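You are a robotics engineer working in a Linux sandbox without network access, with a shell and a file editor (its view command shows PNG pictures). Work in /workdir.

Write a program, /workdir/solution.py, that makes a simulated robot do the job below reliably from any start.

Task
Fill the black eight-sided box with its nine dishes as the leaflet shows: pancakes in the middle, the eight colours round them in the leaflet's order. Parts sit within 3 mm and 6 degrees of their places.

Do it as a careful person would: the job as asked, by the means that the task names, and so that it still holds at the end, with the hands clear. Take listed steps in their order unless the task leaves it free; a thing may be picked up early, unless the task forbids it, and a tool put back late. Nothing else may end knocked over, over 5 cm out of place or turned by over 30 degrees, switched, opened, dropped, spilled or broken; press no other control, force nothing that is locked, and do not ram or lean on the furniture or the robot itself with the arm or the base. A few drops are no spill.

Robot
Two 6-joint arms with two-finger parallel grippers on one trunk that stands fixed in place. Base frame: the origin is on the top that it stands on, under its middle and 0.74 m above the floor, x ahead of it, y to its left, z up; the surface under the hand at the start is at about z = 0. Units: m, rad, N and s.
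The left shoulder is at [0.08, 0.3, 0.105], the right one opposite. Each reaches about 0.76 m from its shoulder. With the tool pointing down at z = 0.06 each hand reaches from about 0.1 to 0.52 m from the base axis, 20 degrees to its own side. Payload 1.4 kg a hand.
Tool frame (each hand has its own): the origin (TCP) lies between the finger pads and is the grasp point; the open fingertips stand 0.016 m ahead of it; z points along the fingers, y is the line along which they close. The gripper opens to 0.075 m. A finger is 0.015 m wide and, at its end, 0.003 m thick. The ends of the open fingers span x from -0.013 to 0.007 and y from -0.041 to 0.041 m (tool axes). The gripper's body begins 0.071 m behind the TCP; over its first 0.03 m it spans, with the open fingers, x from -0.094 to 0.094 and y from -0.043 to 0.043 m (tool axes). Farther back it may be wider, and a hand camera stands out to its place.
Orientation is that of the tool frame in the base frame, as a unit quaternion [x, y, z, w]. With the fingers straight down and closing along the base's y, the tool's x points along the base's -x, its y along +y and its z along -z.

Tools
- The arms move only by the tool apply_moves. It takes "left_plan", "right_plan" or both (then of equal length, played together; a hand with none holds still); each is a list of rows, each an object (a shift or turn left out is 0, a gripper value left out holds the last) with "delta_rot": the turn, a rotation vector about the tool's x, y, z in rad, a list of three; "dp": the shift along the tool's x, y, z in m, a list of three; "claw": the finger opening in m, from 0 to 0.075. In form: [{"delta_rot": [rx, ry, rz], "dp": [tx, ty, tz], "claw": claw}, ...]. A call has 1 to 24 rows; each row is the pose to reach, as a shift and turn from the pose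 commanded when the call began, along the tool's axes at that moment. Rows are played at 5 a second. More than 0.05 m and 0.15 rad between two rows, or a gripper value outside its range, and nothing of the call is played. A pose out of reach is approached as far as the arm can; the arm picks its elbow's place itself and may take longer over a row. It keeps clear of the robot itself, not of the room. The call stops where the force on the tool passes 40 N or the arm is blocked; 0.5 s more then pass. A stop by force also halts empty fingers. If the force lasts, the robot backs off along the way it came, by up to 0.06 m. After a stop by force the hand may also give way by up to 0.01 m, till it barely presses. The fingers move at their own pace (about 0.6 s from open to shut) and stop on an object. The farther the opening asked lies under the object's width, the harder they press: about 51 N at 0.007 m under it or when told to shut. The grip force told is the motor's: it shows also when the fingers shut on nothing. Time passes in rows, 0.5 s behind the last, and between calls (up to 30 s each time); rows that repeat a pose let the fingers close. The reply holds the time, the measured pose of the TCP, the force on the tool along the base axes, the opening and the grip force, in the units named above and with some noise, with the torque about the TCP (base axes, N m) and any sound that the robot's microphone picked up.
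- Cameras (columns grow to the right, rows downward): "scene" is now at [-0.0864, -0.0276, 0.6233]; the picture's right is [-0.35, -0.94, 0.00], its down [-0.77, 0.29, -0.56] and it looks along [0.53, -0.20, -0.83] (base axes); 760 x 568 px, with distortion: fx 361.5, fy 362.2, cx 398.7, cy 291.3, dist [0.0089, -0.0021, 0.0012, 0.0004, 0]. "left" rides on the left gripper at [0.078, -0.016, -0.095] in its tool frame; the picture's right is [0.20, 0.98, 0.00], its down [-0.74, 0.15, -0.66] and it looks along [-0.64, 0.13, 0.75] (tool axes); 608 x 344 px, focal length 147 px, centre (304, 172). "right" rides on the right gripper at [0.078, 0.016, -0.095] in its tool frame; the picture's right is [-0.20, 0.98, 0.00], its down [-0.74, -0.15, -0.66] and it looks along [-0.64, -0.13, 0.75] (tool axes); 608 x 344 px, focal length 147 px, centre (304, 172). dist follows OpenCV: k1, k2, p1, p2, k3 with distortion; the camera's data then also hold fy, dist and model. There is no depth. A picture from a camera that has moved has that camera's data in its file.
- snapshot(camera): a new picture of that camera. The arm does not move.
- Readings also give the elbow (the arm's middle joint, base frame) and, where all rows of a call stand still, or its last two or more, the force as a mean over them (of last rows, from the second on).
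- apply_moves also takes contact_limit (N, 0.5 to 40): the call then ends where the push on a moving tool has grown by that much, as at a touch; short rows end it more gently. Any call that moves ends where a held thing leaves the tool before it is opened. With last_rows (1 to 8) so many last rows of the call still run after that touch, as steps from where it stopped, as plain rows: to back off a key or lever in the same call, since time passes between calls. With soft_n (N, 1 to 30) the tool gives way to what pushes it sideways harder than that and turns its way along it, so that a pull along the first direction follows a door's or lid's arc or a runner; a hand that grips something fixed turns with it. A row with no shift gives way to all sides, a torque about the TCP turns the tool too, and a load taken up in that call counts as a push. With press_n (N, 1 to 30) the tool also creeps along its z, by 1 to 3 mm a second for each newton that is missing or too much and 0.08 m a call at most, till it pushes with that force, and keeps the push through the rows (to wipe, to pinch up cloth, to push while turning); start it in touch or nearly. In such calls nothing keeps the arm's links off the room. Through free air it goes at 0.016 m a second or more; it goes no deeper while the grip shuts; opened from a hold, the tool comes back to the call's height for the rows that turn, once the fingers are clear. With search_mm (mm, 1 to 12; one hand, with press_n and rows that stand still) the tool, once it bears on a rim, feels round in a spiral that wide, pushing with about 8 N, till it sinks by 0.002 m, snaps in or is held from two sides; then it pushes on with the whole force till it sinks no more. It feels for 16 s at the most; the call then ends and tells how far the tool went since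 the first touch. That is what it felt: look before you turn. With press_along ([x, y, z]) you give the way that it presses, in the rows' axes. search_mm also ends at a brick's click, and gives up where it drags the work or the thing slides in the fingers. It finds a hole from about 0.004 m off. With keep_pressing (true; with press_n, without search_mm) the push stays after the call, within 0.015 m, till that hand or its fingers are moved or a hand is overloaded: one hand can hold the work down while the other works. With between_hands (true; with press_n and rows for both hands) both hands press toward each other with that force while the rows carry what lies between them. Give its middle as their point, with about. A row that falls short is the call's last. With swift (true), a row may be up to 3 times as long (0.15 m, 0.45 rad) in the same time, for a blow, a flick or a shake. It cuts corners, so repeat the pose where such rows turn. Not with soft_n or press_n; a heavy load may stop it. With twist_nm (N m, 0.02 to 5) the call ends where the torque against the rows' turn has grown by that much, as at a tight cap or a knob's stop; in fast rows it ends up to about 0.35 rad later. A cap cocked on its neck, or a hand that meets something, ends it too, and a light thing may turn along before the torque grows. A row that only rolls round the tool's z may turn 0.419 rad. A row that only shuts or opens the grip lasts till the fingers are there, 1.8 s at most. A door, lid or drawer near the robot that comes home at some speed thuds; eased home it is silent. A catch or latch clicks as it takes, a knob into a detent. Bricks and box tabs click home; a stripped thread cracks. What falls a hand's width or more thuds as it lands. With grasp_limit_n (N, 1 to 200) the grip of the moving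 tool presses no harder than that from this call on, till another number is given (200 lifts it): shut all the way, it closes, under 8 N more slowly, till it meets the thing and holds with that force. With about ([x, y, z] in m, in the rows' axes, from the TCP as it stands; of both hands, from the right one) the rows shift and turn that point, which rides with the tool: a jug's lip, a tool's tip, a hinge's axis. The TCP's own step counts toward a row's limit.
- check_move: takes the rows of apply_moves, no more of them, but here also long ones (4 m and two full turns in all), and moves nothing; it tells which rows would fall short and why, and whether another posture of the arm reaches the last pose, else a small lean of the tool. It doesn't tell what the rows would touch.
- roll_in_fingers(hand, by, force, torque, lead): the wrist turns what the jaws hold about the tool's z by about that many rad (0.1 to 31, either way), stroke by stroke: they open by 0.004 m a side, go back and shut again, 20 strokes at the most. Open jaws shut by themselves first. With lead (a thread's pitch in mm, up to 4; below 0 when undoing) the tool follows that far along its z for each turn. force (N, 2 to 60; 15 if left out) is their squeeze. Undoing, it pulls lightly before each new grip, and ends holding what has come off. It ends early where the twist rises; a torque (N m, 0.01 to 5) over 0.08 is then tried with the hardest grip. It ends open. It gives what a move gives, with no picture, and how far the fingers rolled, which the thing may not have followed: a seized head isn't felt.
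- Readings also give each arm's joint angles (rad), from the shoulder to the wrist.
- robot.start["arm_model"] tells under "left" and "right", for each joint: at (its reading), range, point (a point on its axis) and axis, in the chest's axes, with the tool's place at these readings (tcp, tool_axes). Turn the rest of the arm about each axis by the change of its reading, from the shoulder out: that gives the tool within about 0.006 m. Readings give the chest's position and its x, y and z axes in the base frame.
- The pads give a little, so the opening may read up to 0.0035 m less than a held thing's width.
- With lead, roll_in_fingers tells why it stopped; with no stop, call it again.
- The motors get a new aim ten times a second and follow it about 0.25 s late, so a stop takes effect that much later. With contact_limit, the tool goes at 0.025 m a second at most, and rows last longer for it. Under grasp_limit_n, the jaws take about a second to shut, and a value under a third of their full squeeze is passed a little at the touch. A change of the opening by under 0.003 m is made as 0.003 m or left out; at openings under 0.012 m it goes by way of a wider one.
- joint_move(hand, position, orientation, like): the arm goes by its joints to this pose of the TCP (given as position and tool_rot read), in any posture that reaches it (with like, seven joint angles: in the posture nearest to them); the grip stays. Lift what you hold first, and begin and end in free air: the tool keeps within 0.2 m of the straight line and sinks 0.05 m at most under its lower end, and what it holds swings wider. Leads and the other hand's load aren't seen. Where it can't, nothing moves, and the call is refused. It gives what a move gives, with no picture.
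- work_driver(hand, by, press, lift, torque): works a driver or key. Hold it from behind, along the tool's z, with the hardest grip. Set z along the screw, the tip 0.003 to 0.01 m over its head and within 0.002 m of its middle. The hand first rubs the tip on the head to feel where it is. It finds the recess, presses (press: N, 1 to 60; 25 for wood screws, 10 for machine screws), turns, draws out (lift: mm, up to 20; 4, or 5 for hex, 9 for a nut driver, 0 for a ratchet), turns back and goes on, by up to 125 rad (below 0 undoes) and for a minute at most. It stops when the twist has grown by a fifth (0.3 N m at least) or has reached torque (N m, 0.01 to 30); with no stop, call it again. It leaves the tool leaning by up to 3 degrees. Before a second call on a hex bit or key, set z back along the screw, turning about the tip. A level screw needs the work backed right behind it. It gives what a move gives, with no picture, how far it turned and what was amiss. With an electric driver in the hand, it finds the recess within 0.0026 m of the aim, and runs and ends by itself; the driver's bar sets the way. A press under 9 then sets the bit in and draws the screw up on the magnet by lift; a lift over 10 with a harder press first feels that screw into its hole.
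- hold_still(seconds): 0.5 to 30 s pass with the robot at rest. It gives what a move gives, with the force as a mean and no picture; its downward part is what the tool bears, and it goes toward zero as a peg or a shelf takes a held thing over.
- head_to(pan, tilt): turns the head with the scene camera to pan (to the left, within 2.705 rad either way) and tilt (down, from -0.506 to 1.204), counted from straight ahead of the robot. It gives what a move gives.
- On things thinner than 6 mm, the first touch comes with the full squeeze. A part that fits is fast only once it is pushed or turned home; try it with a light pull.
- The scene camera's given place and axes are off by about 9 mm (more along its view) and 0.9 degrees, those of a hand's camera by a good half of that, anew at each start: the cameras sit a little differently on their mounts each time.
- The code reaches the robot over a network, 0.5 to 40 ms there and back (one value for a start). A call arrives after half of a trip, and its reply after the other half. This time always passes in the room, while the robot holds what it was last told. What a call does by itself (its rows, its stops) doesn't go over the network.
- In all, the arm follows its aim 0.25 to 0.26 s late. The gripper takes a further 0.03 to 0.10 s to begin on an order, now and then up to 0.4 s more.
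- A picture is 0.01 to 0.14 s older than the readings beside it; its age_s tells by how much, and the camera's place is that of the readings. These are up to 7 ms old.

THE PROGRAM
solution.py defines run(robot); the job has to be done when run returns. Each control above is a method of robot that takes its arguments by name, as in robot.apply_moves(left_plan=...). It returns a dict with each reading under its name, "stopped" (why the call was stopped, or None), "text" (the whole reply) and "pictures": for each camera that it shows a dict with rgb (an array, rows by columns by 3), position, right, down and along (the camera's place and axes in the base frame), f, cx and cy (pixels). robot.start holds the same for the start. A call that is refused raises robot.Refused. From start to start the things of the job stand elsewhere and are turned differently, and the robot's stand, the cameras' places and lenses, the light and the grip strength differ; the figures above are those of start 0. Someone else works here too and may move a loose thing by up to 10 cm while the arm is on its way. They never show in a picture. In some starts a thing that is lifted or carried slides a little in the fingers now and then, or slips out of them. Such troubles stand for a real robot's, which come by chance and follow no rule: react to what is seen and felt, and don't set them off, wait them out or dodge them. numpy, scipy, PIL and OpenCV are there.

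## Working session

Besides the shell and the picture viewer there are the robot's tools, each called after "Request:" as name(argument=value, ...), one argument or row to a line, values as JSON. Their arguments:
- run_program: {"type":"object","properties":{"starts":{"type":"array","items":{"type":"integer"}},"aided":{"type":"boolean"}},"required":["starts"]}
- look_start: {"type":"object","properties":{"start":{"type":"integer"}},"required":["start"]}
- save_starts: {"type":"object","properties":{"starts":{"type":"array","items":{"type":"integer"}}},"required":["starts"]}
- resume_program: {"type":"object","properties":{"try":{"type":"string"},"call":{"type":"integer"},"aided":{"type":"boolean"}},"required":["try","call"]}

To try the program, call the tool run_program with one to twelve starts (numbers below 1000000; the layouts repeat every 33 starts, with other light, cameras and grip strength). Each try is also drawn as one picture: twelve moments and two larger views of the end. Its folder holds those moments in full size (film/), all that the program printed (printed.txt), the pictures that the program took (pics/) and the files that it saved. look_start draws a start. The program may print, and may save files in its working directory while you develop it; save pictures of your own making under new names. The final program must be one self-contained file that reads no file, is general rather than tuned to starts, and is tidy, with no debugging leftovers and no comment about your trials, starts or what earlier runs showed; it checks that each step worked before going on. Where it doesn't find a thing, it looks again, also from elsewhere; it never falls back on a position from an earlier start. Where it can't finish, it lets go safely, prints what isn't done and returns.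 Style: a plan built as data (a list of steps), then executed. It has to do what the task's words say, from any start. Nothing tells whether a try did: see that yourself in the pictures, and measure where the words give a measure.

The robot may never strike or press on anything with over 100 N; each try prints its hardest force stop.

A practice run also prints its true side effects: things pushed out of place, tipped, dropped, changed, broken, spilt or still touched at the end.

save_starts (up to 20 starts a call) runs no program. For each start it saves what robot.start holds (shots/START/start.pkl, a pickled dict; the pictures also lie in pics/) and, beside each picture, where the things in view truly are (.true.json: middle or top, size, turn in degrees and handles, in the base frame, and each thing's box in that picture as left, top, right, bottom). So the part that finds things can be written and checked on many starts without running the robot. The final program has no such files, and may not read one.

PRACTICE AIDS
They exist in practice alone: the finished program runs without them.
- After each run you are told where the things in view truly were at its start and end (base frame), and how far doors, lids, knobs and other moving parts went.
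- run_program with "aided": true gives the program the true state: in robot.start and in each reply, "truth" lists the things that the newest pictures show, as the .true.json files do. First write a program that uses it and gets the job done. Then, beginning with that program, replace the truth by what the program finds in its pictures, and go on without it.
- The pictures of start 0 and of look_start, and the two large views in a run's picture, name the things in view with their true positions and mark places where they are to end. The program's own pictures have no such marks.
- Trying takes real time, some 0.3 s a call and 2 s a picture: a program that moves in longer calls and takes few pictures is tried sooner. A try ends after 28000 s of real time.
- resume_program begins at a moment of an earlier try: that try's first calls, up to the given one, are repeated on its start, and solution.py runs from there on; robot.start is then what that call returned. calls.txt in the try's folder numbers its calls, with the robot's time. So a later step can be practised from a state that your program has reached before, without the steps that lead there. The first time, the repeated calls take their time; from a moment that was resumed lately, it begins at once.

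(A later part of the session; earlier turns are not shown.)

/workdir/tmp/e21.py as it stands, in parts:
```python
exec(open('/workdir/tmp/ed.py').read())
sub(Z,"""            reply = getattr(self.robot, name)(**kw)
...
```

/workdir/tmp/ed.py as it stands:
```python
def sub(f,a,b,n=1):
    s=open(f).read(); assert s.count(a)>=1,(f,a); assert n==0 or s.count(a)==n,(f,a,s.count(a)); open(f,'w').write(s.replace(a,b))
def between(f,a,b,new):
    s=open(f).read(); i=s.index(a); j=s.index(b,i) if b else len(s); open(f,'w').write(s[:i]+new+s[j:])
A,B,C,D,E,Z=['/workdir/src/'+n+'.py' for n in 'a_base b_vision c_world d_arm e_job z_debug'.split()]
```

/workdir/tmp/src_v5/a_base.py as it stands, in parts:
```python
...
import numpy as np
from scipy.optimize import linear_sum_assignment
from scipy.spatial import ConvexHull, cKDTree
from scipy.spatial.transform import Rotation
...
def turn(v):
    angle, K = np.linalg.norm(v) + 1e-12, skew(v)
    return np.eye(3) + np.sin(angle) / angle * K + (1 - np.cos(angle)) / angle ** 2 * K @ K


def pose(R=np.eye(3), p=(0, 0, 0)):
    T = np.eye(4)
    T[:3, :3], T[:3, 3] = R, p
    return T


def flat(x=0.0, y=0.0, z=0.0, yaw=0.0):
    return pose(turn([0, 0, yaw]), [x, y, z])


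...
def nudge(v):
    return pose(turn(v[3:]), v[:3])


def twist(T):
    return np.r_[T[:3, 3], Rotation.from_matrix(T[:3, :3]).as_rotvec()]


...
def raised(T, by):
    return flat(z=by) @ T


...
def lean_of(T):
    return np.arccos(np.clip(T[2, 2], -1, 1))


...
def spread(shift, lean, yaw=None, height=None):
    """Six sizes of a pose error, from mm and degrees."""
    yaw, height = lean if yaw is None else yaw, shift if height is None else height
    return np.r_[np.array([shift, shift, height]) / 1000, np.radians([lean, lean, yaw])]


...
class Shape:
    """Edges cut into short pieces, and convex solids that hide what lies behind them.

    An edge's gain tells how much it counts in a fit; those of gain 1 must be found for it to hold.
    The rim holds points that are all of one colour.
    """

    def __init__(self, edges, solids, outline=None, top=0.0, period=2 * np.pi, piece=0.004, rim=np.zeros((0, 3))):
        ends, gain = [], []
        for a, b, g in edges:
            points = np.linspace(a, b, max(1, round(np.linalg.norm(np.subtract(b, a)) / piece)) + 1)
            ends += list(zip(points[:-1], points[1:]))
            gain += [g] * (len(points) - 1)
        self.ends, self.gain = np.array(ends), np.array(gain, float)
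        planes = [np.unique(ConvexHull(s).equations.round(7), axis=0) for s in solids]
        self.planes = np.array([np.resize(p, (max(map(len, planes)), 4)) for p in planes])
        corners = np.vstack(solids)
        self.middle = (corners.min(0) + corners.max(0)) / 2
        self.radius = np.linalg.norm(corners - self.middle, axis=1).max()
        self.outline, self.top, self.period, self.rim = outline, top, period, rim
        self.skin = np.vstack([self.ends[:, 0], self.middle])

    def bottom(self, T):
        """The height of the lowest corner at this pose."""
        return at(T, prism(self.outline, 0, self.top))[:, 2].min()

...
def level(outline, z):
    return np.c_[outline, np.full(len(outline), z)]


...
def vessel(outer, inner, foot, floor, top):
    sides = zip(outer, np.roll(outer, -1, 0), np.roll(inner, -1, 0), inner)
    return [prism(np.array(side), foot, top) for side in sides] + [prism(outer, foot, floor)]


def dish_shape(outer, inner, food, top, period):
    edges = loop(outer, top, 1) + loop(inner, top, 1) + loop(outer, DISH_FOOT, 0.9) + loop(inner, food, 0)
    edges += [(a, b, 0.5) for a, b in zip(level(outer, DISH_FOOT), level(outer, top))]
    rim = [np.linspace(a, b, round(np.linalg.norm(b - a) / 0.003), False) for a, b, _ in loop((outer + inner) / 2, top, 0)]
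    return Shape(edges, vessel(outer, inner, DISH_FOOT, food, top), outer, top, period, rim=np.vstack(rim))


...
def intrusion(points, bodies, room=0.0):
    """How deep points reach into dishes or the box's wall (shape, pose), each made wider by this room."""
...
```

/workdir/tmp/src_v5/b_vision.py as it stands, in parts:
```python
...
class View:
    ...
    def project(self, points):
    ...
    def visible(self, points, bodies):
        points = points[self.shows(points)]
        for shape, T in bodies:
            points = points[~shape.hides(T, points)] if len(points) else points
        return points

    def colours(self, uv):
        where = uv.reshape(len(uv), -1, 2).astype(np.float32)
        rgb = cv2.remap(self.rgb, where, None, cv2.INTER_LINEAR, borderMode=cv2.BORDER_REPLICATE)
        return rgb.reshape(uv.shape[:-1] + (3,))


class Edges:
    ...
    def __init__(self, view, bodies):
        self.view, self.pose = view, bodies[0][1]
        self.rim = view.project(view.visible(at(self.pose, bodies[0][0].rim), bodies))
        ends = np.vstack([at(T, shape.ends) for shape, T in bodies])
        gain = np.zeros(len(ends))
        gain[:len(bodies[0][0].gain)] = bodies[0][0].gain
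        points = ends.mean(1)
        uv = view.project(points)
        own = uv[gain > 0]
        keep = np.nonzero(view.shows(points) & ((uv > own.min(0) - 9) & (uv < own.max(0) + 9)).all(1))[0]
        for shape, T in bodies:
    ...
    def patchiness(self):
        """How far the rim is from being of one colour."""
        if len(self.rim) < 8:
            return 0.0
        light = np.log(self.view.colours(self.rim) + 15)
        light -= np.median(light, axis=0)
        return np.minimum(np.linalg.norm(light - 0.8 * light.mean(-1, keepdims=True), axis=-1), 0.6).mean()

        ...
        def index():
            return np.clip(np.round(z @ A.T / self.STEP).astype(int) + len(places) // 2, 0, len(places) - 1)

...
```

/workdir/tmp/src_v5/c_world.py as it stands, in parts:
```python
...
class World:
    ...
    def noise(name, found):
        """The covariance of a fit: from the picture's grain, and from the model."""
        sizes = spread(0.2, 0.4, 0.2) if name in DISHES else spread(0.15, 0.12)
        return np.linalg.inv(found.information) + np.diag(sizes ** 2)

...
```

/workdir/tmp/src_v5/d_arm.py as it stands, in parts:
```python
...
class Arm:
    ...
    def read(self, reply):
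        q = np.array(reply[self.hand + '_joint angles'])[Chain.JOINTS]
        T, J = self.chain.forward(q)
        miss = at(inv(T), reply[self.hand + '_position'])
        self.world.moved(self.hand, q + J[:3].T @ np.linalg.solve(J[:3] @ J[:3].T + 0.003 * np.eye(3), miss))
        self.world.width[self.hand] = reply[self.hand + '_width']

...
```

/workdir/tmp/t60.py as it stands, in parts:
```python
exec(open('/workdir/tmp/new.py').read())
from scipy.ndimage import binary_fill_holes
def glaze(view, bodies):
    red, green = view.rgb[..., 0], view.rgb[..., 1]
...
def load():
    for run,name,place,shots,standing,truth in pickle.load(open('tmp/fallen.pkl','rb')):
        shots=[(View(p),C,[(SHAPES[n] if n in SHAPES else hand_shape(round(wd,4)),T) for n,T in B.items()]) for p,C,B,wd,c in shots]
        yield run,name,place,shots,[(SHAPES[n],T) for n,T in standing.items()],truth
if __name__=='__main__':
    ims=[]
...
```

View /workdir/tmp/a.png

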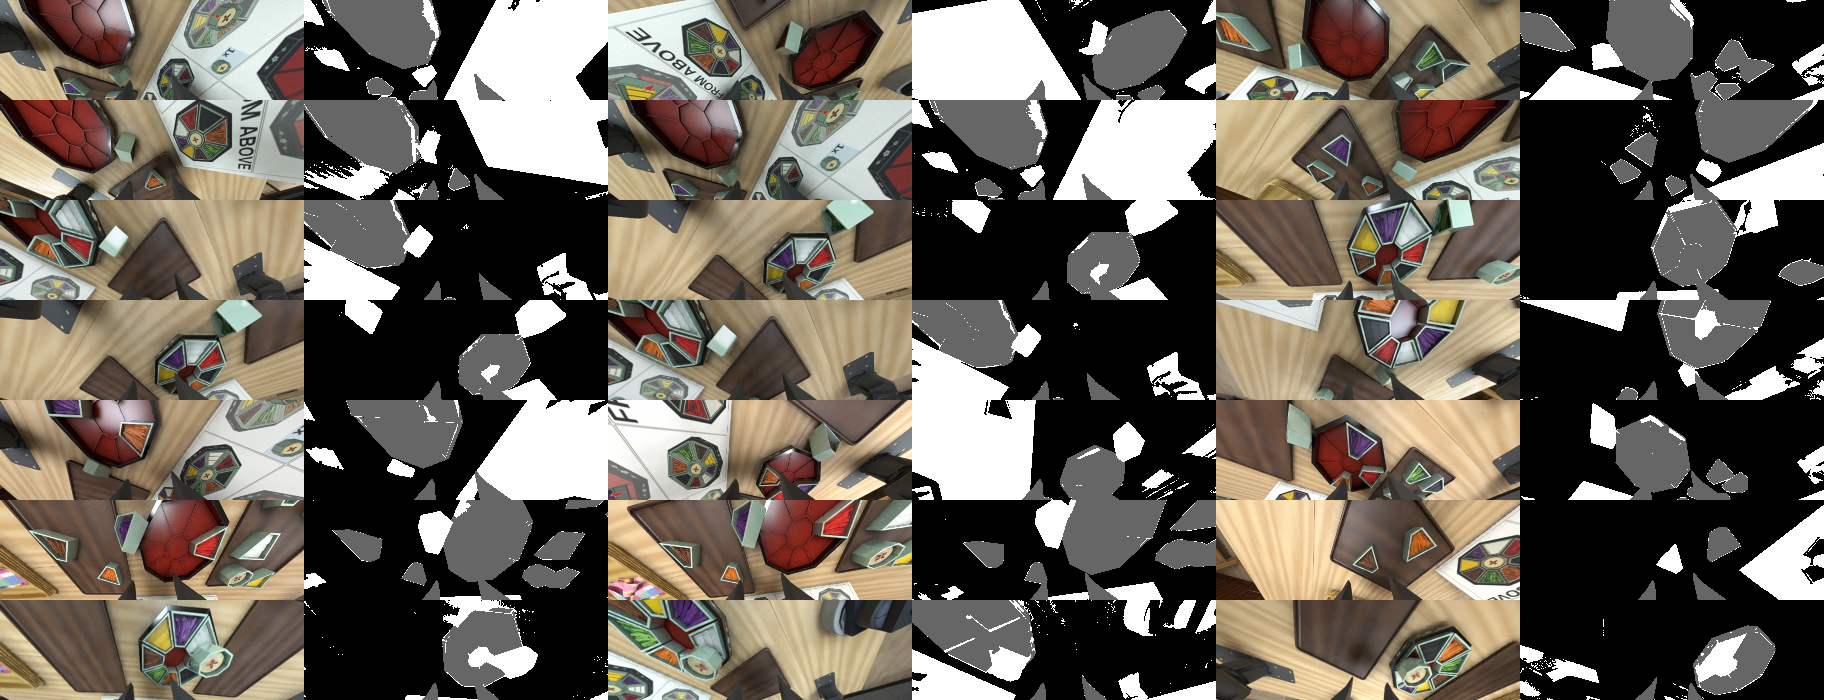

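```bash
cd /workdir && export OMP_NUM_THREADS=1 && cat > tmp/t61.py <<'EOF'
src=open('/workdir/tmp/t60.py').read();exec(src[:src.index("if __name__")])
def outline_sightings(shots, shape, place):
    """Poses near a place, any way round, at which a dish would fill the glazed patches of all these pictures."""
    maps = [cv2.GaussianBlur(glaze(view, bodies), (0, 0), 1.5) for view, _, bodies in shots]
    points, random = 0.92 * (shape.skin[::4] - shape.middle), np.random.default_rng(0)

    def scores(turns, middles):
        cloud = points @ turns.as_matrix().transpose(0, 2, 1) + middles[:, None]
        pixels = (view.project(at(inv(camera), cloud)).astype(np.float32) for view, camera, _ in shots)
        filled = [cv2.remap(patches, uv, None, cv2.INTER_LINEAR, borderValue=0.4) for patches, uv in zip(maps, pixels)]
        return np.mean(filled, axis=(0, 2)) + 10 * np.minimum(cloud[..., 2].min(1), 0)

    turns, middles = Rotation.random(5000, random), place + random.uniform(-1, 1, (5000, 3)) * [0.11, 0.11, 0.03]
    score = scores(turns, middles)
    keep = np.argsort(-score)[:300]
    turns, middles, score = turns[keep], middles[keep], score[keep]
    for size in np.geomspace(1, 0.1, 120):
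        step = size * random.standard_normal((len(score), 6)) * spread(8, 30)
        turned, moved = Rotation.from_rotvec(step[:, 3:]) * turns, middles + step[:, :3]
        tried = scores(turned, moved)
        better = tried > score
        turns[better], middles[better], score[better] = turned[better], moved[better], tried[better]
    while score.max() > 0.5:
        i = score.argmax()
        yield score[i],pose(turns[i].as_matrix(), middles[i]) @ flat(*-shape.middle)
        upright = turns.apply([0, 0, 1])
        alike = (turns * turns[i].inv()).magnitude() < 0.35 if shape is WEDGE else upright @ upright[i] > 0.94
        score[alike & (np.linalg.norm(middles - middles[i], axis=1) < 0.012)] = 0
for k,(run,name,place,shots,standing,truth) in enumerate(load()):
    if k%2!=int(sys.argv[1]): continue
    shape=SHAPES[name];shots=shots[:int(sys.argv[2])];t0=time.time();print(run,name,truth['centre'],truth['tilt'],truth['yaw'])
    S=list(itertools.islice(outline_sightings(shots,shape,np.r_[place[:2,3],0.045]),10));print('%.1fs'%(time.time()-t0))
    for s,T in S:
        fits=[fit(v,shape,inv(C)@T,np.diag(spread(4,8)**2),B,tries=2,rounds=1) for v,C,B in shots]
        i=np.argmax([f.quality for f in fits]);T2=shots[i][1]@fits[i].pose
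        q2=[fit(v,shape,inv(C)@T2,np.diag(spread(2,3)**2),B,tries=2).quality for v,C,B in shots]
        print('  %.2f'%s,at(T,shape.middle)*1e3,'lean %3.0f yaw %4.0f'%(np.degrees(lean_of(T)),np.degrees(np.arctan2(-T[1,1],-T[0,1]))),np.array([f.quality for f in fits]),'|',at(T2,shape.middle)*1e3,'%3.0f'%np.degrees(lean_of(T2)),np.array(q2),'%.2f'%np.mean(q2))
    print('%.1fs'%(time.time()-t0))
EOF
python3 tmp/t61.py 0 5 > tmp/o0.txt & python3 tmp/t61.py 1 5 > tmp/o1.txt; wait; cat tmp/o0.txt tmp/o1.txt
```

```text
runs/011_start5 red pepper [0.325, -0.295, 0.021] 90 41.0
3.1s
  1.00 [ 446.58 -251.37   67.83] lean  71 yaw  -74 [0.51 0.34 0.57 0.5  0.47] | [ 439.76 -251.94   59.65]  84 [0.39 0.61 0.6  0.46 0.44] 0.50
  1.00 [ 448.29 -245.67   62.95] lean  74 yaw -170 [0.56 0.47 0.55 0.49 0.49] | [ 439.59 -237.67   67.55]  68 [0.58 0.19 0.53 0.46 0.44] 0.44
  1.00 [ 440.82 -246.78   77.47] lean  71 yaw   15 [0.48 0.62 0.63 0.54 0.49] | [ 431.59 -244.72   77.84]  70 [0.4  0.61 0.66 0.42 0.43] 0.50
  1.00 [ 456.49 -239.98   49.64] lean  77 yaw  164 [0.58 0.47 0.49 0.54 0.49] | [ 457.   -236.94   46.94]  67 [0.6  0.33 0.45 0.53 0.45] 0.47
  1.00 [ 440.2  -246.56   76.89] lean 106 yaw -133 [0.26 0.72 0.78 0.33 0.35] | [ 431.21 -249.89   73.4 ] 106 [0.14 0.73 0.8  0.19 0.28] 0.43
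  1.00 [ 455.11 -248.32   64.62] lean 103 yaw  -85 [0.38 0.53 0.53 0.5  0.51] | [ 449.99 -248.87   60.87] 110 [0.42 0.54 0.51 0.44 0.42] 0.47
  1.00 [ 441.05 -242.25   72.61] lean  70 yaw -146 [0.52 0.45 0.68 0.46 0.53] | [ 431.33 -240.48   72.68]  74 [0.44 0.63 0.73 0.4  0.41] 0.52
  1.00 [ 454.19 -235.87   43.42] lean 108 yaw  105 [0.5  0.54 0.53 0.52 0.41] | [ 458.65 -231.55   45.22] 104 [0.33 0.5  0.36 0.34 0.26] 0.36
  1.00 [ 436.3  -236.62   83.13] lean  73 yaw  101 [0.51 0.64 0.66 0.46 0.46] | [ 431.39 -235.14   85.4 ]  67 [0.48 0.54 0.49 0.4  0.46] 0.47
  1.00 [ 453.15 -233.88   48.65] lean 104 yaw  -57 [0.3  0.65 0.56 0.41 0.29] | [ 455.45 -228.41   50.73] 102 [0.32 0.66 0.4  0.35 0.27] 0.40
15.3s
runs/011_start7 cucumber [0.289, -0.091, 0.021] 90 4.0
2.2s
  0.92 [285.8  -93.17  21.36] lean  88 yaw   -6 [0.63 0.87 0.69 0.72 0.73] | [286.58 -94.83  22.59]  87 [0.6  0.88 0.67 0.7  0.65] 0.70
  0.92 [286.02 -94.65  21.3 ] lean  91 yaw -179 [0.77 0.8  0.77 0.76 0.72] | [286.94 -95.11  20.54]  92 [0.75 0.8  0.75 0.75 0.64] 0.74
  0.91 [291.11 -94.58  29.4 ] lean  90 yaw    1 [0.65 0.75 0.57 0.61 0.59] | [288.39 -93.81  31.07]  96 [0.53 0.76 0.   0.46 0.51] 0.45
  0.90 [295.05 -93.51  23.91] lean  90 yaw   -1 [0.66 0.76 0.62 0.7  0.8 ] | [303.59 -92.15  30.48]  89 [0.65 0.74 0.38 0.43 0.83] 0.61
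  0.89 [290.7  -92.62  29.21] lean  87 yaw -179 [0.58 0.75 0.43 0.42 0.62] | [288.26 -93.81  31.34]  84 [0.52 0.75 0.39 0.39 0.66] 0.54
  0.89 [296.48 -95.81  23.49] lean  95 yaw -178 [0.75 0.75 0.72 0.77 0.78] | [303.7  -92.04  30.78]  91 [0.71 0.64 0.55 0.57 0.82] 0.66
  0.87 [291.21 -97.29  29.71] lean  94 yaw  -12 [0.62 0.82 0.55 0.5  0.51] | [292.78 -98.17  32.34] 102 [0.45 0.85 0.39 0.36 0.39] 0.49
  0.86 [285.37 -97.83  23.15] lean 103 yaw  129 [0.52 0.86 0.76 0.7  0.58] | [283.74 -98.22  25.63] 102 [0.52 0.88 0.56 0.51 0.39] 0.57
  0.86 [295.95 -97.15  21.56] lean  85 yaw  -13 [0.62 0.84 0.49 0.64 0.63] | [ 298.14 -100.44   25.75]  78 [0.4  0.86 0.44 0.4  0.38] 0.49
  0.86 [ 535.44 -164.61   33.47] lean  74 yaw  -39 [0.   0.51 0.63 0.45 0.47] | [ 535.42 -167.9    36.79]  78 [0.   0.5  0.65 0.34 0.43] 0.39
11.2s
runs/011_start1 beef [0.274, -0.287, 0.031] 56 168.0
2.3s
  0.89 [ 275.56 -289.94   30.07] lean 123 yaw  -11 [0.9  0.65 0.67 0.8  0.69] | [ 275.83 -287.62   28.77] 126 [0.9  0.59 0.62 0.73 0.66] 0.70
  0.87 [ 276.1  -287.22   30.  ] lean  53 yaw  168 [0.   0.71 0.67 0.73 0.75] | [ 275.75 -287.82   31.67]  55 [0.   0.7  0.69 0.76 0.75] 0.58
  0.87 [ 279.24 -293.44   24.13] lean 125 yaw -138 [0.63 0.66 0.56 0.75 0.59] | [ 279.55 -289.96   31.5 ] 122 [0.51 0.58 0.57 0.8  0.51] 0.60
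  0.86 [ 280.61 -292.87   24.51] lean  57 yaw   40 [0.   0.75 0.52 0.77 0.56] | [ 279.5  -290.28   31.93]  57 [0.   0.64 0.48 0.79 0.4 ] 0.46
  0.85 [ 271.99 -293.04   23.88] lean 124 yaw  116 [0.67 0.54 0.62 0.74 0.5 ] | [ 272.14 -289.76   30.34] 123 [0.55 0.55 0.61 0.77 0.46] 0.59
  0.83 [ 271.85 -291.41   24.31] lean  55 yaw  -66 [0.   0.62 0.6  0.8  0.6 ] | [ 265.78 -291.96   25.01]  57 [0.   0.56 0.56 0.79 0.57] 0.50
  0.82 [ 283.85 -289.86   23.39] lean  66 yaw    9 [0.42 0.65 0.65 0.73 0.41] | [ 279.9  -291.64   29.99]  57 [0.   0.64 0.49 0.78 0.37] 0.46
  0.82 [ 281.26 -289.84   20.04] lean  92 yaw  -82 [0.72 0.62 0.47 0.19 0.4 ] | [ 285.99 -291.13   21.87]  91 [0.72 0.58 0.45 0.24 0.23] 0.44
  0.81 [ 273.23 -287.48   27.11] lean 142 yaw   -1 [0.87 0.71 0.65 0.54 0.68] | [ 275.8  -287.69   29.85] 126 [0.9  0.61 0.62 0.73 0.67] 0.71
  0.81 [ 278.82 -282.27   26.92] lean  96 yaw   98 [0.71 0.58 0.52 0.28 0.3 ] | [ 286.31 -287.25   30.32]  94 [0.73 0.43 0.51 0.15 0.2 ] 0.40
10.8s
runs/011_start2 pancake [0.281, -0.11, 0.066] 0 111.0
2.9s
  0.91 [ 288.14 -109.27   48.53] lean  82 yaw -119 [0.59 0.52 0.53 0.44 0.43] | [ 287.81 -114.82   47.34]  86 [0.61 0.51 0.46 0.41 0.35] 0.47
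  0.91 [ 297.58 -109.24   42.67] lean 125 yaw  -37 [0.55 0.46 0.49 0.49 0.49] | [ 288.51 -116.48   47.75] 108 [0.57 0.38 0.41 0.46 0.44] 0.45
  0.91 [ 300.38 -112.04   47.81] lean  94 yaw -163 [0.53 0.48 0.43 0.41 0.52] | [ 292.05 -110.93   46.69]  99 [0.54 0.46 0.33 0.3  0.48] 0.42
  0.91 [ 285.28 -110.27   43.35] lean  90 yaw  -18 [0.56 0.55 0.55 0.37 0.  ] | [ 289.59 -110.4    48.92]  94 [0.57 0.53 0.49 0.33 0.52] 0.49
  0.91 [ 290.18 -108.84   34.22] lean  77 yaw   62 [0.5  0.5  0.53 0.54 0.38] | [ 297.89 -114.93   38.87]  70 [0.5  0.42 0.45 0.57 0.41] 0.47
  0.90 [ 295.5 -111.2   44.6] lean  73 yaw  -21 [0.44 0.48 0.39 0.41 0.66] | [ 295.4  -110.99   55.  ]  67 [0.3  0.44 0.34 0.39 0.67] 0.43
  0.90 [ 303.71 -112.33   38.31] lean  99 yaw   90 [0.5  0.32 0.48 0.48 0.49] | [ 305.72 -107.24   36.5 ]  99 [0.5  0.33 0.41 0.43 0.43] 0.42
  0.90 [ 298.8  -111.09   50.45] lean  55 yaw  -73 [0.48 0.39 0.45 0.31 0.48] | [ 307.57 -107.64   44.78]  52 [0.32 0.32 0.35 0.3  0.53] 0.36
  0.90 [ 300.35 -107.45   48.75] lean  99 yaw  124 [0.5  0.34 0.42 0.47 0.53] | [ 299.2  -109.44   54.68]  90 [0.39 0.33 0.37 0.42 0.53] 0.41
  0.90 [ 295.83 -106.37   55.77] lean 143 yaw  146 [0.54 0.5  0.54 0.49 0.53] | [ 293.54 -107.2    50.14] 158 [0.46 0.48 0.57 0.46 0.48] 0.49
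17.2s
runs/011_start5 red pepper [0.325, -0.295, 0.021] 90 41.0
2.7s
  0.95 [ 332.57 -295.26   21.07] lean  94 yaw -152 [0.49 0.79 0.44 0.87 0.92] | [ 330.55 -296.81   34.51]  88 [0.45 0.64 0.28 0.58 0.95] 0.58
  0.94 [ 332.13 -294.54   19.89] lean  89 yaw   38 [0.67 0.64 0.6  0.9  0.89] | [ 330.07 -297.55   30.54]  80 [0.59 0.45 0.39 0.93 0.82] 0.63
  0.92 [ 336.77 -291.64   27.47] lean  92 yaw   40 [0.54 0.7  0.42 0.77 0.76] | [ 333.95 -294.57   33.66] 100 [0.49 0.59 0.25 0.79 0.56] 0.54
  0.92 [ 340.09 -287.8    23.24] lean  92 yaw -137 [0.47 0.82 0.33 0.81 0.84] | [ 334.5  -293.09   32.12]  88 [0.38 0.73 0.27 0.56 0.85] 0.56
  0.91 [ 340.09 -287.23   23.67] lean  90 yaw   38 [0.65 0.74 0.58 0.83 0.84] | [ 334.87 -292.81   32.46]  92 [0.57 0.44 0.49 0.68 0.87] 0.61
  0.91 [ 336.05 -289.91   28.62] lean  86 yaw -141 [0.65 0.61 0.55 0.76 0.79] | [ 333.06 -294.63   35.79]  92 [0.51 0.57 0.49 0.57 0.82] 0.59
  0.89 [ 460.01 -352.15   45.11] lean  83 yaw   89 [0.55 0.45 0.52 0.   0.54] | [ 459.43 -350.54   35.93]  91 [0.47 0.46 0.48 0.   0.5 ] 0.38
  0.88 [ 466.05 -340.98   58.16] lean  87 yaw  150 [0.   0.27 0.39 0.   0.48] | [ 457.11 -340.1    50.04]  95 [0.46 0.38 0.38 0.   0.5 ] 0.34
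  0.86 [ 455.13 -316.73   47.95] lean  26 yaw -162 [0.37 0.42 0.41 0.35 0.29] | [ 454.56 -315.9    47.75]  35 [0.33 0.42 0.31 0.35 0.25] 0.33
  0.86 [ 440.2  -113.42   59.58] lean  77 yaw -114 [0.45 0.   0.68 0.48 0.53] | [ 436.72 -103.5    61.52]  75 [0.4  0.   0.71 0.46 0.49] 0.41
12.9s
runs/011_start7 cucumber [0.289, -0.091, 0.021] 90 4.0
2.7s
  0.89 [ 492.65 -127.33   67.05] lean  60 yaw  165 [0.41 0.5  0.5  0.56 0.55] | [ 494.93 -121.58   65.03]  68 [0.44 0.48 0.42 0.57 0.53] 0.49
  0.88 [ 482.63 -121.86   72.6 ] lean 104 yaw   90 [0.49 0.68 0.47 0.   0.77] | [ 480.44 -122.96   71.  ] 104 [0.42 0.4  0.46 0.   0.77] 0.41
  0.87 [ 481.46 -135.13   62.83] lean  57 yaw   44 [0.56 0.51 0.55 0.58 0.71] | [ 474.08 -138.41   60.41]  51 [0.65 0.45 0.46 0.2  0.75] 0.50
  0.87 [ 476.98 -138.21   74.67] lean  51 yaw  -89 [0.59 0.47 0.5  0.43 0.68] | [ 466.7  -132.5    69.53]  51 [0.65 0.49 0.45 0.28 0.69] 0.51
  0.87 [ 478.63 -137.76   95.89] lean 105 yaw   43 [0.38 0.45 0.39 0.5  0.  ] | [ 485.97 -135.53   94.61] 114 [0.31 0.34 0.28 0.52 0.  ] 0.29
  0.86 [ 474.71 -147.38   80.43] lean  45 yaw   29 [0.59 0.54 0.51 0.41 0.  ] | [ 473.31 -149.27   73.19]  43 [0.6  0.58 0.48 0.2  0.36] 0.45
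  0.85 [ 485.91 -141.49   81.79] lean  36 yaw  -62 [0.44 0.59 0.45 0.35 0.48] | [ 486.43 -143.75   75.97]  43 [0.38 0.61 0.46 0.24 0.  ] 0.34
  0.85 [ 468.37 -143.01   90.15] lean 143 yaw   91 [0.63 0.52 0.45 0.44 0.78] | [ 464.3  -142.73   88.71] 153 [0.47 0.35 0.32 0.36 0.8 ] 0.46
  0.85 [ 483.22 -141.93   86.92] lean  77 yaw   24 [0.48 0.46 0.46 0.57 0.  ] | [ 479.15 -142.74   86.54]  73 [0.47 0.28 0.46 0.59 0.  ] 0.36
  0.83 [285.85 -93.32  22.16] lean  91 yaw -179 [0.   0.79 0.78 0.7  0.81] | [286.88 -94.61  22.57]  86 [0.   0.78 0.78 0.67 0.81] 0.61
13.5s
runs/011_start4 red cabbage [0.199, -0.323, 0.031] 49 -36.0
2.3s
  0.78 [ 209.99 -314.48   25.39] lean  99 yaw   28 [0.45 0.42 0.41 0.   0.92] | [ 210.49 -314.3    25.03] 100 [0.35 0.33 0.33 0.   0.92] 0.39
  0.77 [ 201.79 -313.55   27.31] lean  99 yaw  146 [0.68 0.72 0.71 0.   0.  ] | [ 198.24 -316.65   24.96] 118 [0.69 0.74 0.73 0.   0.  ] 0.43
  0.77 [ 206.67 -313.04   37.26] lean  88 yaw  -38 [0.62 0.71 0.69 0.   0.  ] | [ 210.83 -312.1    34.96]  91 [0.53 0.72 0.63 0.   0.  ] 0.38
  0.77 [ 199.01 -308.3    34.78] lean  90 yaw  -41 [0.61 0.7  0.7  0.   0.  ] | [ 198.06 -302.56   39.9 ]  89 [0.58 0.72 0.72 0.   0.  ] 0.40
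  0.77 [ 206.32 -314.46   37.28] lean  87 yaw  -18 [0.6  0.71 0.7  0.   0.62] | [ 208.93 -310.45   42.19]  91 [0.62 0.74 0.66 0.   0.43] 0.49
  0.77 [ 204.54 -318.55   33.63] lean  96 yaw -138 [0.52 0.41 0.41 0.   0.  ] | [ 209.19 -317.77   36.  ] 104 [0.53 0.44 0.41 0.   0.  ] 0.27
  0.77 [ 200.67 -317.05   29.57] lean  65 yaw  -35 [0.81 0.82 0.84 0.   0.  ] | [ 195.14 -318.4    33.89]  50 [0.84 0.85 0.87 0.   0.  ] 0.51
  0.77 [ 200.08 -319.43   25.42] lean  91 yaw   38 [0.47 0.42 0.36 0.   0.9 ] | [ 203.11 -319.59   22.9 ] 100 [0.36 0.35 0.33 0.   0.93] 0.39
  0.77 [ 198.91 -318.52   34.31] lean 126 yaw  144 [0.67 0.71 0.69 0.   0.  ] | [ 198.28 -316.99   27.44] 119 [0.67 0.74 0.71 0.   0.  ] 0.42
  0.76 [ 203.08 -319.84   38.35] lean 119 yaw  -88 [0.63 0.67 0.63 0.   0.6 ] | [ 210.06 -321.41   31.08] 118 [0.57 0.69 0.64 0.   0.55] 0.49
7.7s
```

```bash
cd /workdir && export OMP_NUM_THREADS=1 && cat > tmp/e22.py <<'EOF'
exec(open('/workdir/tmp/ed.py').read())
sub(A,"from scipy.optimize import linear_sum_assignment\n","from scipy.ndimage import binary_fill_holes\n")
sub(A,"    The rim holds points that are all of one colour.\n","    The rim holds points that are all of one colour, and so does the underside.\n")
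sub(A,"piece=0.004, rim=np.zeros((0, 3))):","piece=0.004, rim=(), underside=()):")
sub(A,"""        self.outline, self.top, self.period, self.rim = outline, top, period, rim
""","""        self.outline, self.top, self.period, self.rim = outline, top, period, np.array(rim)
        self.plain = np.reshape([*rim, *underside], (-1, 3))
""")
sub(A,"""    return Shape(edges, vessel(outer, inner, DISH_FOOT, food, top), outer, top, period, rim=np.vstack(rim))
""","""    underside = np.vstack([level(share * inner, DISH_FOOT) for share in (0.2, 0.45, 0.7, 0.95)])
    solids = vessel(outer, inner, DISH_FOOT, food, top)
    return Shape(edges, solids, outer, top, period, rim=np.vstack(rim), underside=underside)
""")
sub(B,"self.rim = view.project(view.visible(at(self.pose, bodies[0][0].rim), bodies))","self.plain = view.project(view.visible(at(self.pose, bodies[0][0].plain), bodies))")
sub(B,'''"""How far the rim is from being of one colour."""
        if len(self.rim) < 8:''','''"""How far the plain parts are from being of one colour."""
        if len(self.plain) < 8:''')
sub(B,"self.view.colours(self.rim)","self.view.colours(self.plain)")
sub(C,"return np.linalg.inv(found.information) + np.diag(sizes ** 2)","return 3 * np.linalg.inv(found.information) + np.diag(sizes ** 2)")
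EOF
python3 tmp/e22.py; grep -n linear_sum src/*.py
cat > tmp/t62.py <<'EOF'
src=open('/workdir/tmp/t60.py').read();exec(src[:src.index("if __name__")])
def grounded_sightings(shots, shape, place):
    cell, reach, margin = 0.004, 25, 12
    steps = np.arange(-reach - margin, reach + margin + 1)
    voxels = cell * np.stack(np.meshgrid(steps, steps, np.arange(22), indexing='ij'), -1) + [*place[:2], 0]
    filled = 0
    for view, camera, bodies in shots:
        uv = view.project(at(inv(camera), voxels)).astype(np.float32)
        filled += cv2.remap(glaze(view, bodies), uv.reshape(len(uv), -1, 2), None, cv2.INTER_LINEAR, borderValue=0.4) / len(shots)
    windows = np.lib.stride_tricks.sliding_window_view(filled.reshape(voxels.shape[:3]), (2 * reach + 1,) * 2, (0, 1))
    found = []
    for lean, hinge, yaw in itertools.product((50, 70, 90), np.arange(0, shape.period, np.pi / 8), np.arange(0, 2 * np.pi, np.pi / 12)):
        T = flat(yaw=yaw) @ pose(turn([np.radians(lean), 0, 0])) @ flat(yaw=hinge) @ flat(*-shape.middle)
        T = raised(T, 0.001 - shape.bottom(T))
        i, j, k = np.round(at(T, shape.middle + 0.92 * (shape.skin[::2] - shape.middle)) / cell).astype(int).T
        score = windows[i + margin, j + margin, k].mean(0)
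        i, j = np.unravel_index(score.argmax(), score.shape)
        found.append((score[i, j], flat(*voxels[i + margin, j + margin, 0]) @ T))
    return sorted(found, key=lambda pair: -pair[0])
def agreed(shots, shape, T):
    for sizes in (spread(4, 8), spread(2.5, 4), spread(1.5, 2)):
        fits = [(camera, fit(view, shape, inv(camera) @ T, np.diag(sizes ** 2), others, tries=2)) for view, camera, others in shots]
        fits = [(camera, found) for camera, found in fits if found.length]
        if len(fits) < 3: return 0, T, []
        centre = flat(*shape.middle)
        T = T @ centre @ nudge(np.median([twist(inv(T @ centre) @ camera @ found.pose @ centre) for camera, found in fits], axis=0)) @ inv(centre)
    return np.mean([found.quality for _, found in fits]), T, [found.quality for _, found in fits]
if __name__=='__main__':
  for k,(run,name,place,shots,standing,truth) in enumerate(load()):
    if k%2!=int(sys.argv[1]): continue
    shape=SHAPES[name];shots=shots[:int(sys.argv[2])];t0=time.time();print(run,name,truth['centre'],truth['tilt'],truth['yaw'])
    S=grounded_sightings(shots,shape,place[:3,3]);print('%.1fs'%(time.time()-t0))
    S=[(s,T) for s,T in S[:200] if intrusion(at(T,shape.skin),standing)<0.008][:10]
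    for s,T in S:
        q,T2,q2=agreed(shots,shape,T)
        f=lambda T:'%s lean %3.0f yaw %4.0f'%((at(T,shape.middle)*1e3).round(),np.degrees(lean_of(T)),np.degrees(np.arctan2(-T[1,1],-T[0,1])))
        print('  %.2f'%s,f(T),'|',f(T2),np.array(q2),'%.2f'%q)
    print('%.1fs'%(time.time()-t0))
EOF
python3 tmp/t62.py 0 6 > tmp/o0.txt & python3 tmp/t62.py 1 6 > tmp/o1.txt; wait; cat tmp/o0.txt tmp/o1.txt
```

```text
runs/011_start5 red pepper [0.325, -0.295, 0.021] 90 41.0
2.3s
  0.91 [ 331. -296.   22.] lean  90 yaw -135 | [ 330. -292.   22.] lean  90 yaw -140 [0.58 0.39 0.66 0.6  0.63 0.7 ] 0.59
  0.88 [ 331. -292.   22.] lean  90 yaw -150 | [ 330. -292.   24.] lean  90 yaw -140 [0.58 0.39 0.65 0.6  0.63 0.7 ] 0.59
  0.88 [ 335. -292.   29.] lean  90 yaw   45 | [ 333. -291.   30.] lean  93 yaw   39 [0.53 0.33 0.38 0.33 0.45 0.55] 0.43
  0.86 [ 331. -292.   22.] lean  90 yaw   45 | [ 329. -292.   23.] lean  89 yaw   37 [0.68 0.61 0.72 0.64 0.68 0.68] 0.67
  0.85 [ 331. -292.   29.] lean  90 yaw   30 | [ 332. -294.   33.] lean  92 yaw   34 [0.51 0.23 0.38 0.35 0.71 0.54] 0.46
  0.85 [ 327. -292.   22.] lean  90 yaw   30 | [ 330. -293.   24.] lean  88 yaw   36 [0.67 0.58 0.73 0.64 0.66 0.73] 0.67
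  0.84 [ 331. -296.   22.] lean  90 yaw -120 | [ 330. -292.   22.] lean  90 yaw -140 [0.58 0.39 0.67 0.6  0.63 0.72] 0.60
  0.83 [ 331. -292.   29.] lean  90 yaw -135 | [ 331. -292.   34.] lean  91 yaw -140 [0.51 0.4  0.54 0.51 0.48 0.8 ] 0.54
  0.82 [ 339. -288.   22.] lean  90 yaw -135 | [ 338. -286.   24.] lean  90 yaw -139 [0.53 0.36 0.57 0.45 0.54 0.63] 0.51
  0.82 [ 339. -292.   22.] lean  90 yaw -150 | [ 334. -294.   21.] lean  97 yaw -131 [0.72 0.39 0.34 0.3  0.67 0.37] 0.46
10.1s
runs/011_start7 cucumber [0.289, -0.091, 0.021] 90 4.0
2.1s
  0.94 [286. -96.  22.] lean  90 yaw -180 | [287. -95.  27.] lean  90 yaw -176 [0.73 0.76 0.7  0.63 0.57 0.48] 0.64
  0.94 [286. -92.  22.] lean  90 yaw   -0 | [287. -94.  24.] lean  90 yaw    4 [0.6  0.82 0.67 0.7  0.62 0.61] 0.67
  0.92 [290. -96.  29.] lean  90 yaw    0 | [291. -94.  29.] lean  90 yaw    3 [0.49 0.67 0.4  0.39 0.59 0.42] 0.49
  0.92 [290. -96.  29.] lean  90 yaw -180 | [291. -94.  29.] lean  90 yaw -176 [0.51 0.67 0.41 0.4  0.58 0.46] 0.50
  0.90 [298. -96.  22.] lean  90 yaw -180 | [297. -95.  24.] lean  90 yaw -176 [0.72 0.68 0.59 0.63 0.73 0.45] 0.63
  0.90 [298. -96.  22.] lean  90 yaw    0 | [296. -94.  27.] lean  90 yaw    4 [0.64 0.65 0.56 0.64 0.71 0.57] 0.63
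  0.88 [294. -96.  28.] lean  90 yaw    0 | [295. -94.  25.] lean  90 yaw    4 [0.6  0.69 0.59 0.68 0.67 0.58] 0.64
  0.88 [ 290. -100.   29.] lean  90 yaw  -15 | [291. -94.  29.] lean  89 yaw    2 [0.52 0.66 0.4  0.36 0.52 0.42] 0.48
  0.87 [298. -96.  28.] lean  90 yaw -180 | [296. -95.  25.] lean  90 yaw -176 [0.71 0.67 0.62 0.66 0.69 0.43] 0.63
  0.87 [286. -96.  22.] lean  90 yaw -165 | [286. -95.  25.] lean  89 yaw -175 [0.72 0.77 0.71 0.65 0.58 0.48] 0.65
10.4s
runs/011_start1 beef [0.274, -0.287, 0.031] 56 168.0
2.0s
  0.82 [ 279. -286.   22.] lean  90 yaw  -90 | [ 275. -289.   28.] lean  85 yaw  -83 [0.6  0.4  0.38 0.15 0.24] 0.36
  0.82 [ 275. -286.   34.] lean  50 yaw  165 | [ 278. -286.   37.] lean  56 yaw  168 [0.69 0.67 0.77 0.68] 0.70
  0.81 [ 279. -286.   22.] lean  90 yaw  -75 | [ 276. -289.   24.] lean  89 yaw  -75 [0.46 0.47 0.38 0.19 0.3 ] 0.36
  0.81 [ 275. -286.   22.] lean  90 yaw   90 | [ 274. -290.   25.] lean  88 yaw   76 [0.71 0.28 0.25 0.36 0.47] 0.41
  0.80 [ 275. -286.   29.] lean  90 yaw   90 | [ 275. -282.   29.] lean  94 yaw   78 [0.63 0.39 0.4  0.32 0.49] 0.45
  0.80 [ 279. -290.   28.] lean  50 yaw   42 | [ 281. -292.   30.] lean  56 yaw   41 [0.59 0.46 0.7  0.53] 0.57
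  0.80 [ 283. -286.   27.] lean  70 yaw   10 | [ 284. -287.   31.] lean  61 yaw   36 [0.67 0.35 0.64 0.38] 0.51
  0.80 [ 275. -290.   22.] lean  90 yaw -105 | [ 275. -290.   26.] lean  87 yaw  -92 [0.72 0.43 0.41 0.2  0.36] 0.42
  0.79 [ 271. -286.   22.] lean  90 yaw   75 | [ 271. -286.   24.] lean  91 yaw   77 [0.55 0.34 0.26 0.47 0.33] 0.39
  0.79 [ 279. -290.   22.] lean  90 yaw  -45 | [ 281. -295.   22.] lean 107 yaw  -73 [0.31 0.48 0.34 0.42] 0.39
7.8s
runs/011_start2 pancake [0.281, -0.11, 0.066] 0 111.0
1.8s
  0.92 [ 286. -109.   36.] lean  70 yaw   75 | [ 281. -105.   36.] lean  71 yaw   73 [0.33 0.41 0.3  0.24 0.4  0.37] 0.34
  0.92 [ 286. -109.   36.] lean  70 yaw  -15 | [ 283. -108.   36.] lean  73 yaw  -25 [0.44 0.29 0.41 0.31 0.38 0.37] 0.37
  0.91 [ 286. -109.   38.] lean  70 yaw   35 | [ 283. -108.   35.] lean  75 yaw   51 [0.36 0.35 0.4  0.35 0.4  0.41] 0.38
  0.91 [ 290. -109.   31.] lean  90 yaw   75 | [ 288. -116.   33.] lean  91 yaw   68 [0.48 0.48 0.38 0.35 0.29 0.31] 0.38
  0.91 [ 282. -109.   36.] lean  70 yaw   -0 | [ 282. -110.   35.] lean  72 yaw   11 [0.38 0.43 0.46 0.25 0.36 0.38] 0.38
  0.91 [ 286. -109.   38.] lean  70 yaw   20 | [ 286. -107.   33.] lean  75 yaw   25 [0.34 0.31 0.45 0.34 0.35 0.31] 0.35
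  0.91 [ 286. -109.   29.] lean  90 yaw   -0 | [ 284. -107.   28.] lean  94 yaw -129 [0.46 0.38 0.39 0.32 0.3  0.29] 0.36
  0.91 [ 282. -109.   38.] lean  70 yaw   50 | [ 282. -110.   35.] lean  71 yaw   54 [0.33 0.4  0.44 0.27 0.39 0.37] 0.37
  0.91 [ 286. -113.   31.] lean  90 yaw   90 | [ 286. -112.   37.] lean  84 yaw   71 [0.43 0.38 0.38 0.31 0.32 0.38] 0.37
  0.91 [ 290. -109.   36.] lean  70 yaw   90 | [ 288. -104.   39.] lean  73 yaw   91 [0.34 0.4  0.42 0.25 0.4 ] 0.36
11.6s
runs/011_start5 red pepper [0.325, -0.295, 0.021] 90 41.0
2.0s
  0.96 [ 333. -297.   22.] lean  90 yaw -135 | [ 332. -294.   23.] lean  90 yaw -139 [0.5  0.69 0.41 0.6  0.67] 0.57
  0.94 [ 333. -293.   22.] lean  90 yaw   45 | [ 332. -294.   28.] lean  90 yaw   38 [0.58 0.62 0.48 0.62 0.86] 0.63
  0.93 [ 333. -293.   22.] lean  90 yaw -150 | [ 330. -295.   28.] lean  90 yaw -142 [0.44 0.68 0.34 0.56 0.84] 0.57
  0.93 [ 337. -293.   29.] lean  90 yaw   45 | [ 334. -295.   35.] lean  94 yaw   39 [0.4  0.54 0.27 0.54 0.57] 0.46
  0.91 [ 337. -289.   29.] lean  90 yaw -135 | [ 335. -292.   36.] lean  90 yaw -140 [0.45 0.6  0.42 0.42 0.74] 0.53
  0.90 [ 333. -293.   22.] lean  90 yaw   30 | [ 331. -294.   25.] lean  90 yaw   39 [0.6  0.64 0.54 0.56 0.83] 0.63
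  0.89 [ 337. -289.   29.] lean  90 yaw   30 | [ 333. -296.   32.] lean  96 yaw   37 [0.38 0.42 0.27 0.5  0.5 ] 0.41
  0.89 [ 341. -285.   22.] lean  90 yaw   45 | [ 344. -287.   28.] lean  86 yaw   39 [0.3  0.5  0.37 0.67 0.36] 0.44
  0.89 [ 333. -297.   22.] lean  90 yaw -120 | [ 332. -293.   26.] lean  90 yaw -140 [0.49 0.7  0.4  0.6  0.86] 0.61
  0.89 [ 329. -293.   27.] lean  70 yaw    5 | [ 332. -293.   30.] lean  90 yaw   40 [0.54 0.66 0.53 0.61 0.89] 0.65
8.4s
runs/011_start7 cucumber [0.289, -0.091, 0.021] 90 4.0
2.1s
  0.88 [286. -96.  22.] lean  90 yaw -180 | [287. -94.  23.] lean  86 yaw -167 [0.7  0.75 0.58 0.73 0.94] 0.74
  0.87 [286. -92.  22.] lean  90 yaw   -0 | [286. -94.  23.] lean  93 yaw   11 [0.62 0.69 0.78 0.48 0.62 0.95] 0.69
  0.86 [290. -96.  29.] lean  90 yaw    0 | [290. -94.  31.] lean  87 yaw    3 [0.45 0.64 0.56 0.47 0.79] 0.58
  0.85 [294. -92.  29.] lean  90 yaw -180 | [290. -93.  29.] lean  93 yaw -174 [0.74 0.38 0.62 0.42 0.41 0.83] 0.57
  0.84 [286. -92.  22.] lean  90 yaw   15 | [286. -94.  22.] lean  93 yaw   13 [0.71 0.69 0.77 0.48 0.61 0.95] 0.70
  0.84 [298. -96.  22.] lean  90 yaw -180 | [295. -95.  25.] lean  87 yaw -178 [0.62 0.67 0.52 0.61 0.86] 0.66
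  0.84 [298. -92.  22.] lean  90 yaw    0 | [296. -94.  24.] lean  91 yaw    3 [0.67 0.53 0.7  0.47 0.45 0.84] 0.61
  0.83 [294. -96.  28.] lean  90 yaw    0 | [294. -93.  24.] lean  92 yaw    3 [0.7  0.6  0.69 0.48 0.53 0.86] 0.64
  0.83 [286. -92.  22.] lean  90 yaw -165 | [287. -94.  23.] lean  86 yaw -167 [0.7  0.73 0.57 0.74 0.94] 0.74
  0.82 [294. -96.  28.] lean  90 yaw -180 | [294. -95.  24.] lean  88 yaw -177 [0.67 0.67 0.6  0.66 0.84] 0.69
9.1s
runs/011_start4 red cabbage [0.199, -0.323, 0.031] 49 -36.0
2.0s
  0.77 [ 196. -316.   35.] lean  90 yaw  -90 | [ 191. -313.   36.] lean  88 yaw -120 [0.36 0.32 0.36 0.33] 0.34
  0.77 [ 204. -312.   40.] lean  90 yaw  -45 | [ 211. -312.   41.] lean  90 yaw  -37 [0.58 0.71 0.64] 0.65
  0.77 [ 200. -320.   35.] lean  90 yaw  -15 | [ 194. -315.   33.] lean  94 yaw   78 [0.28 0.21 0.3 ] 0.27
  0.76 [ 204. -312.   40.] lean  90 yaw  -30 | [ 211. -312.   40.] lean  90 yaw  -37 [0.58 0.72 0.63] 0.64
  0.76 [ 200. -308.   35.] lean  90 yaw  -60 | [ 202. -308.   33.] lean  96 yaw   52 [0.34 0.51 0.54 0.33] 0.43
  0.76 [ 200. -308.   35.] lean  90 yaw  -45 | [ 200. -304.   37.] lean  89 yaw -112 [0.6  0.69 0.71] 0.67
  0.76 [ 204. -316.   22.] lean  90 yaw   45 | [ 208. -311.   18.] lean  97 yaw   37 [0.34 0.27 0.28 0.51] 0.35
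  0.76 [ 200. -320.   29.] lean  90 yaw -135 | [ 206. -311.   29.] lean  88 yaw -128 [0.4  0.32 0.42 0.32] 0.36
  0.76 [ 200. -320.   22.] lean  90 yaw   45 | [ 205. -313.   21.] lean  99 yaw   84 [0.32 0.31 0.31] 0.31
  0.76 [ 200. -308.   35.] lean  90 yaw -120 | [ 201. -298.   23.] lean 102 yaw   93 [0.44 0.63 0.52] 0.53
6.1s
```

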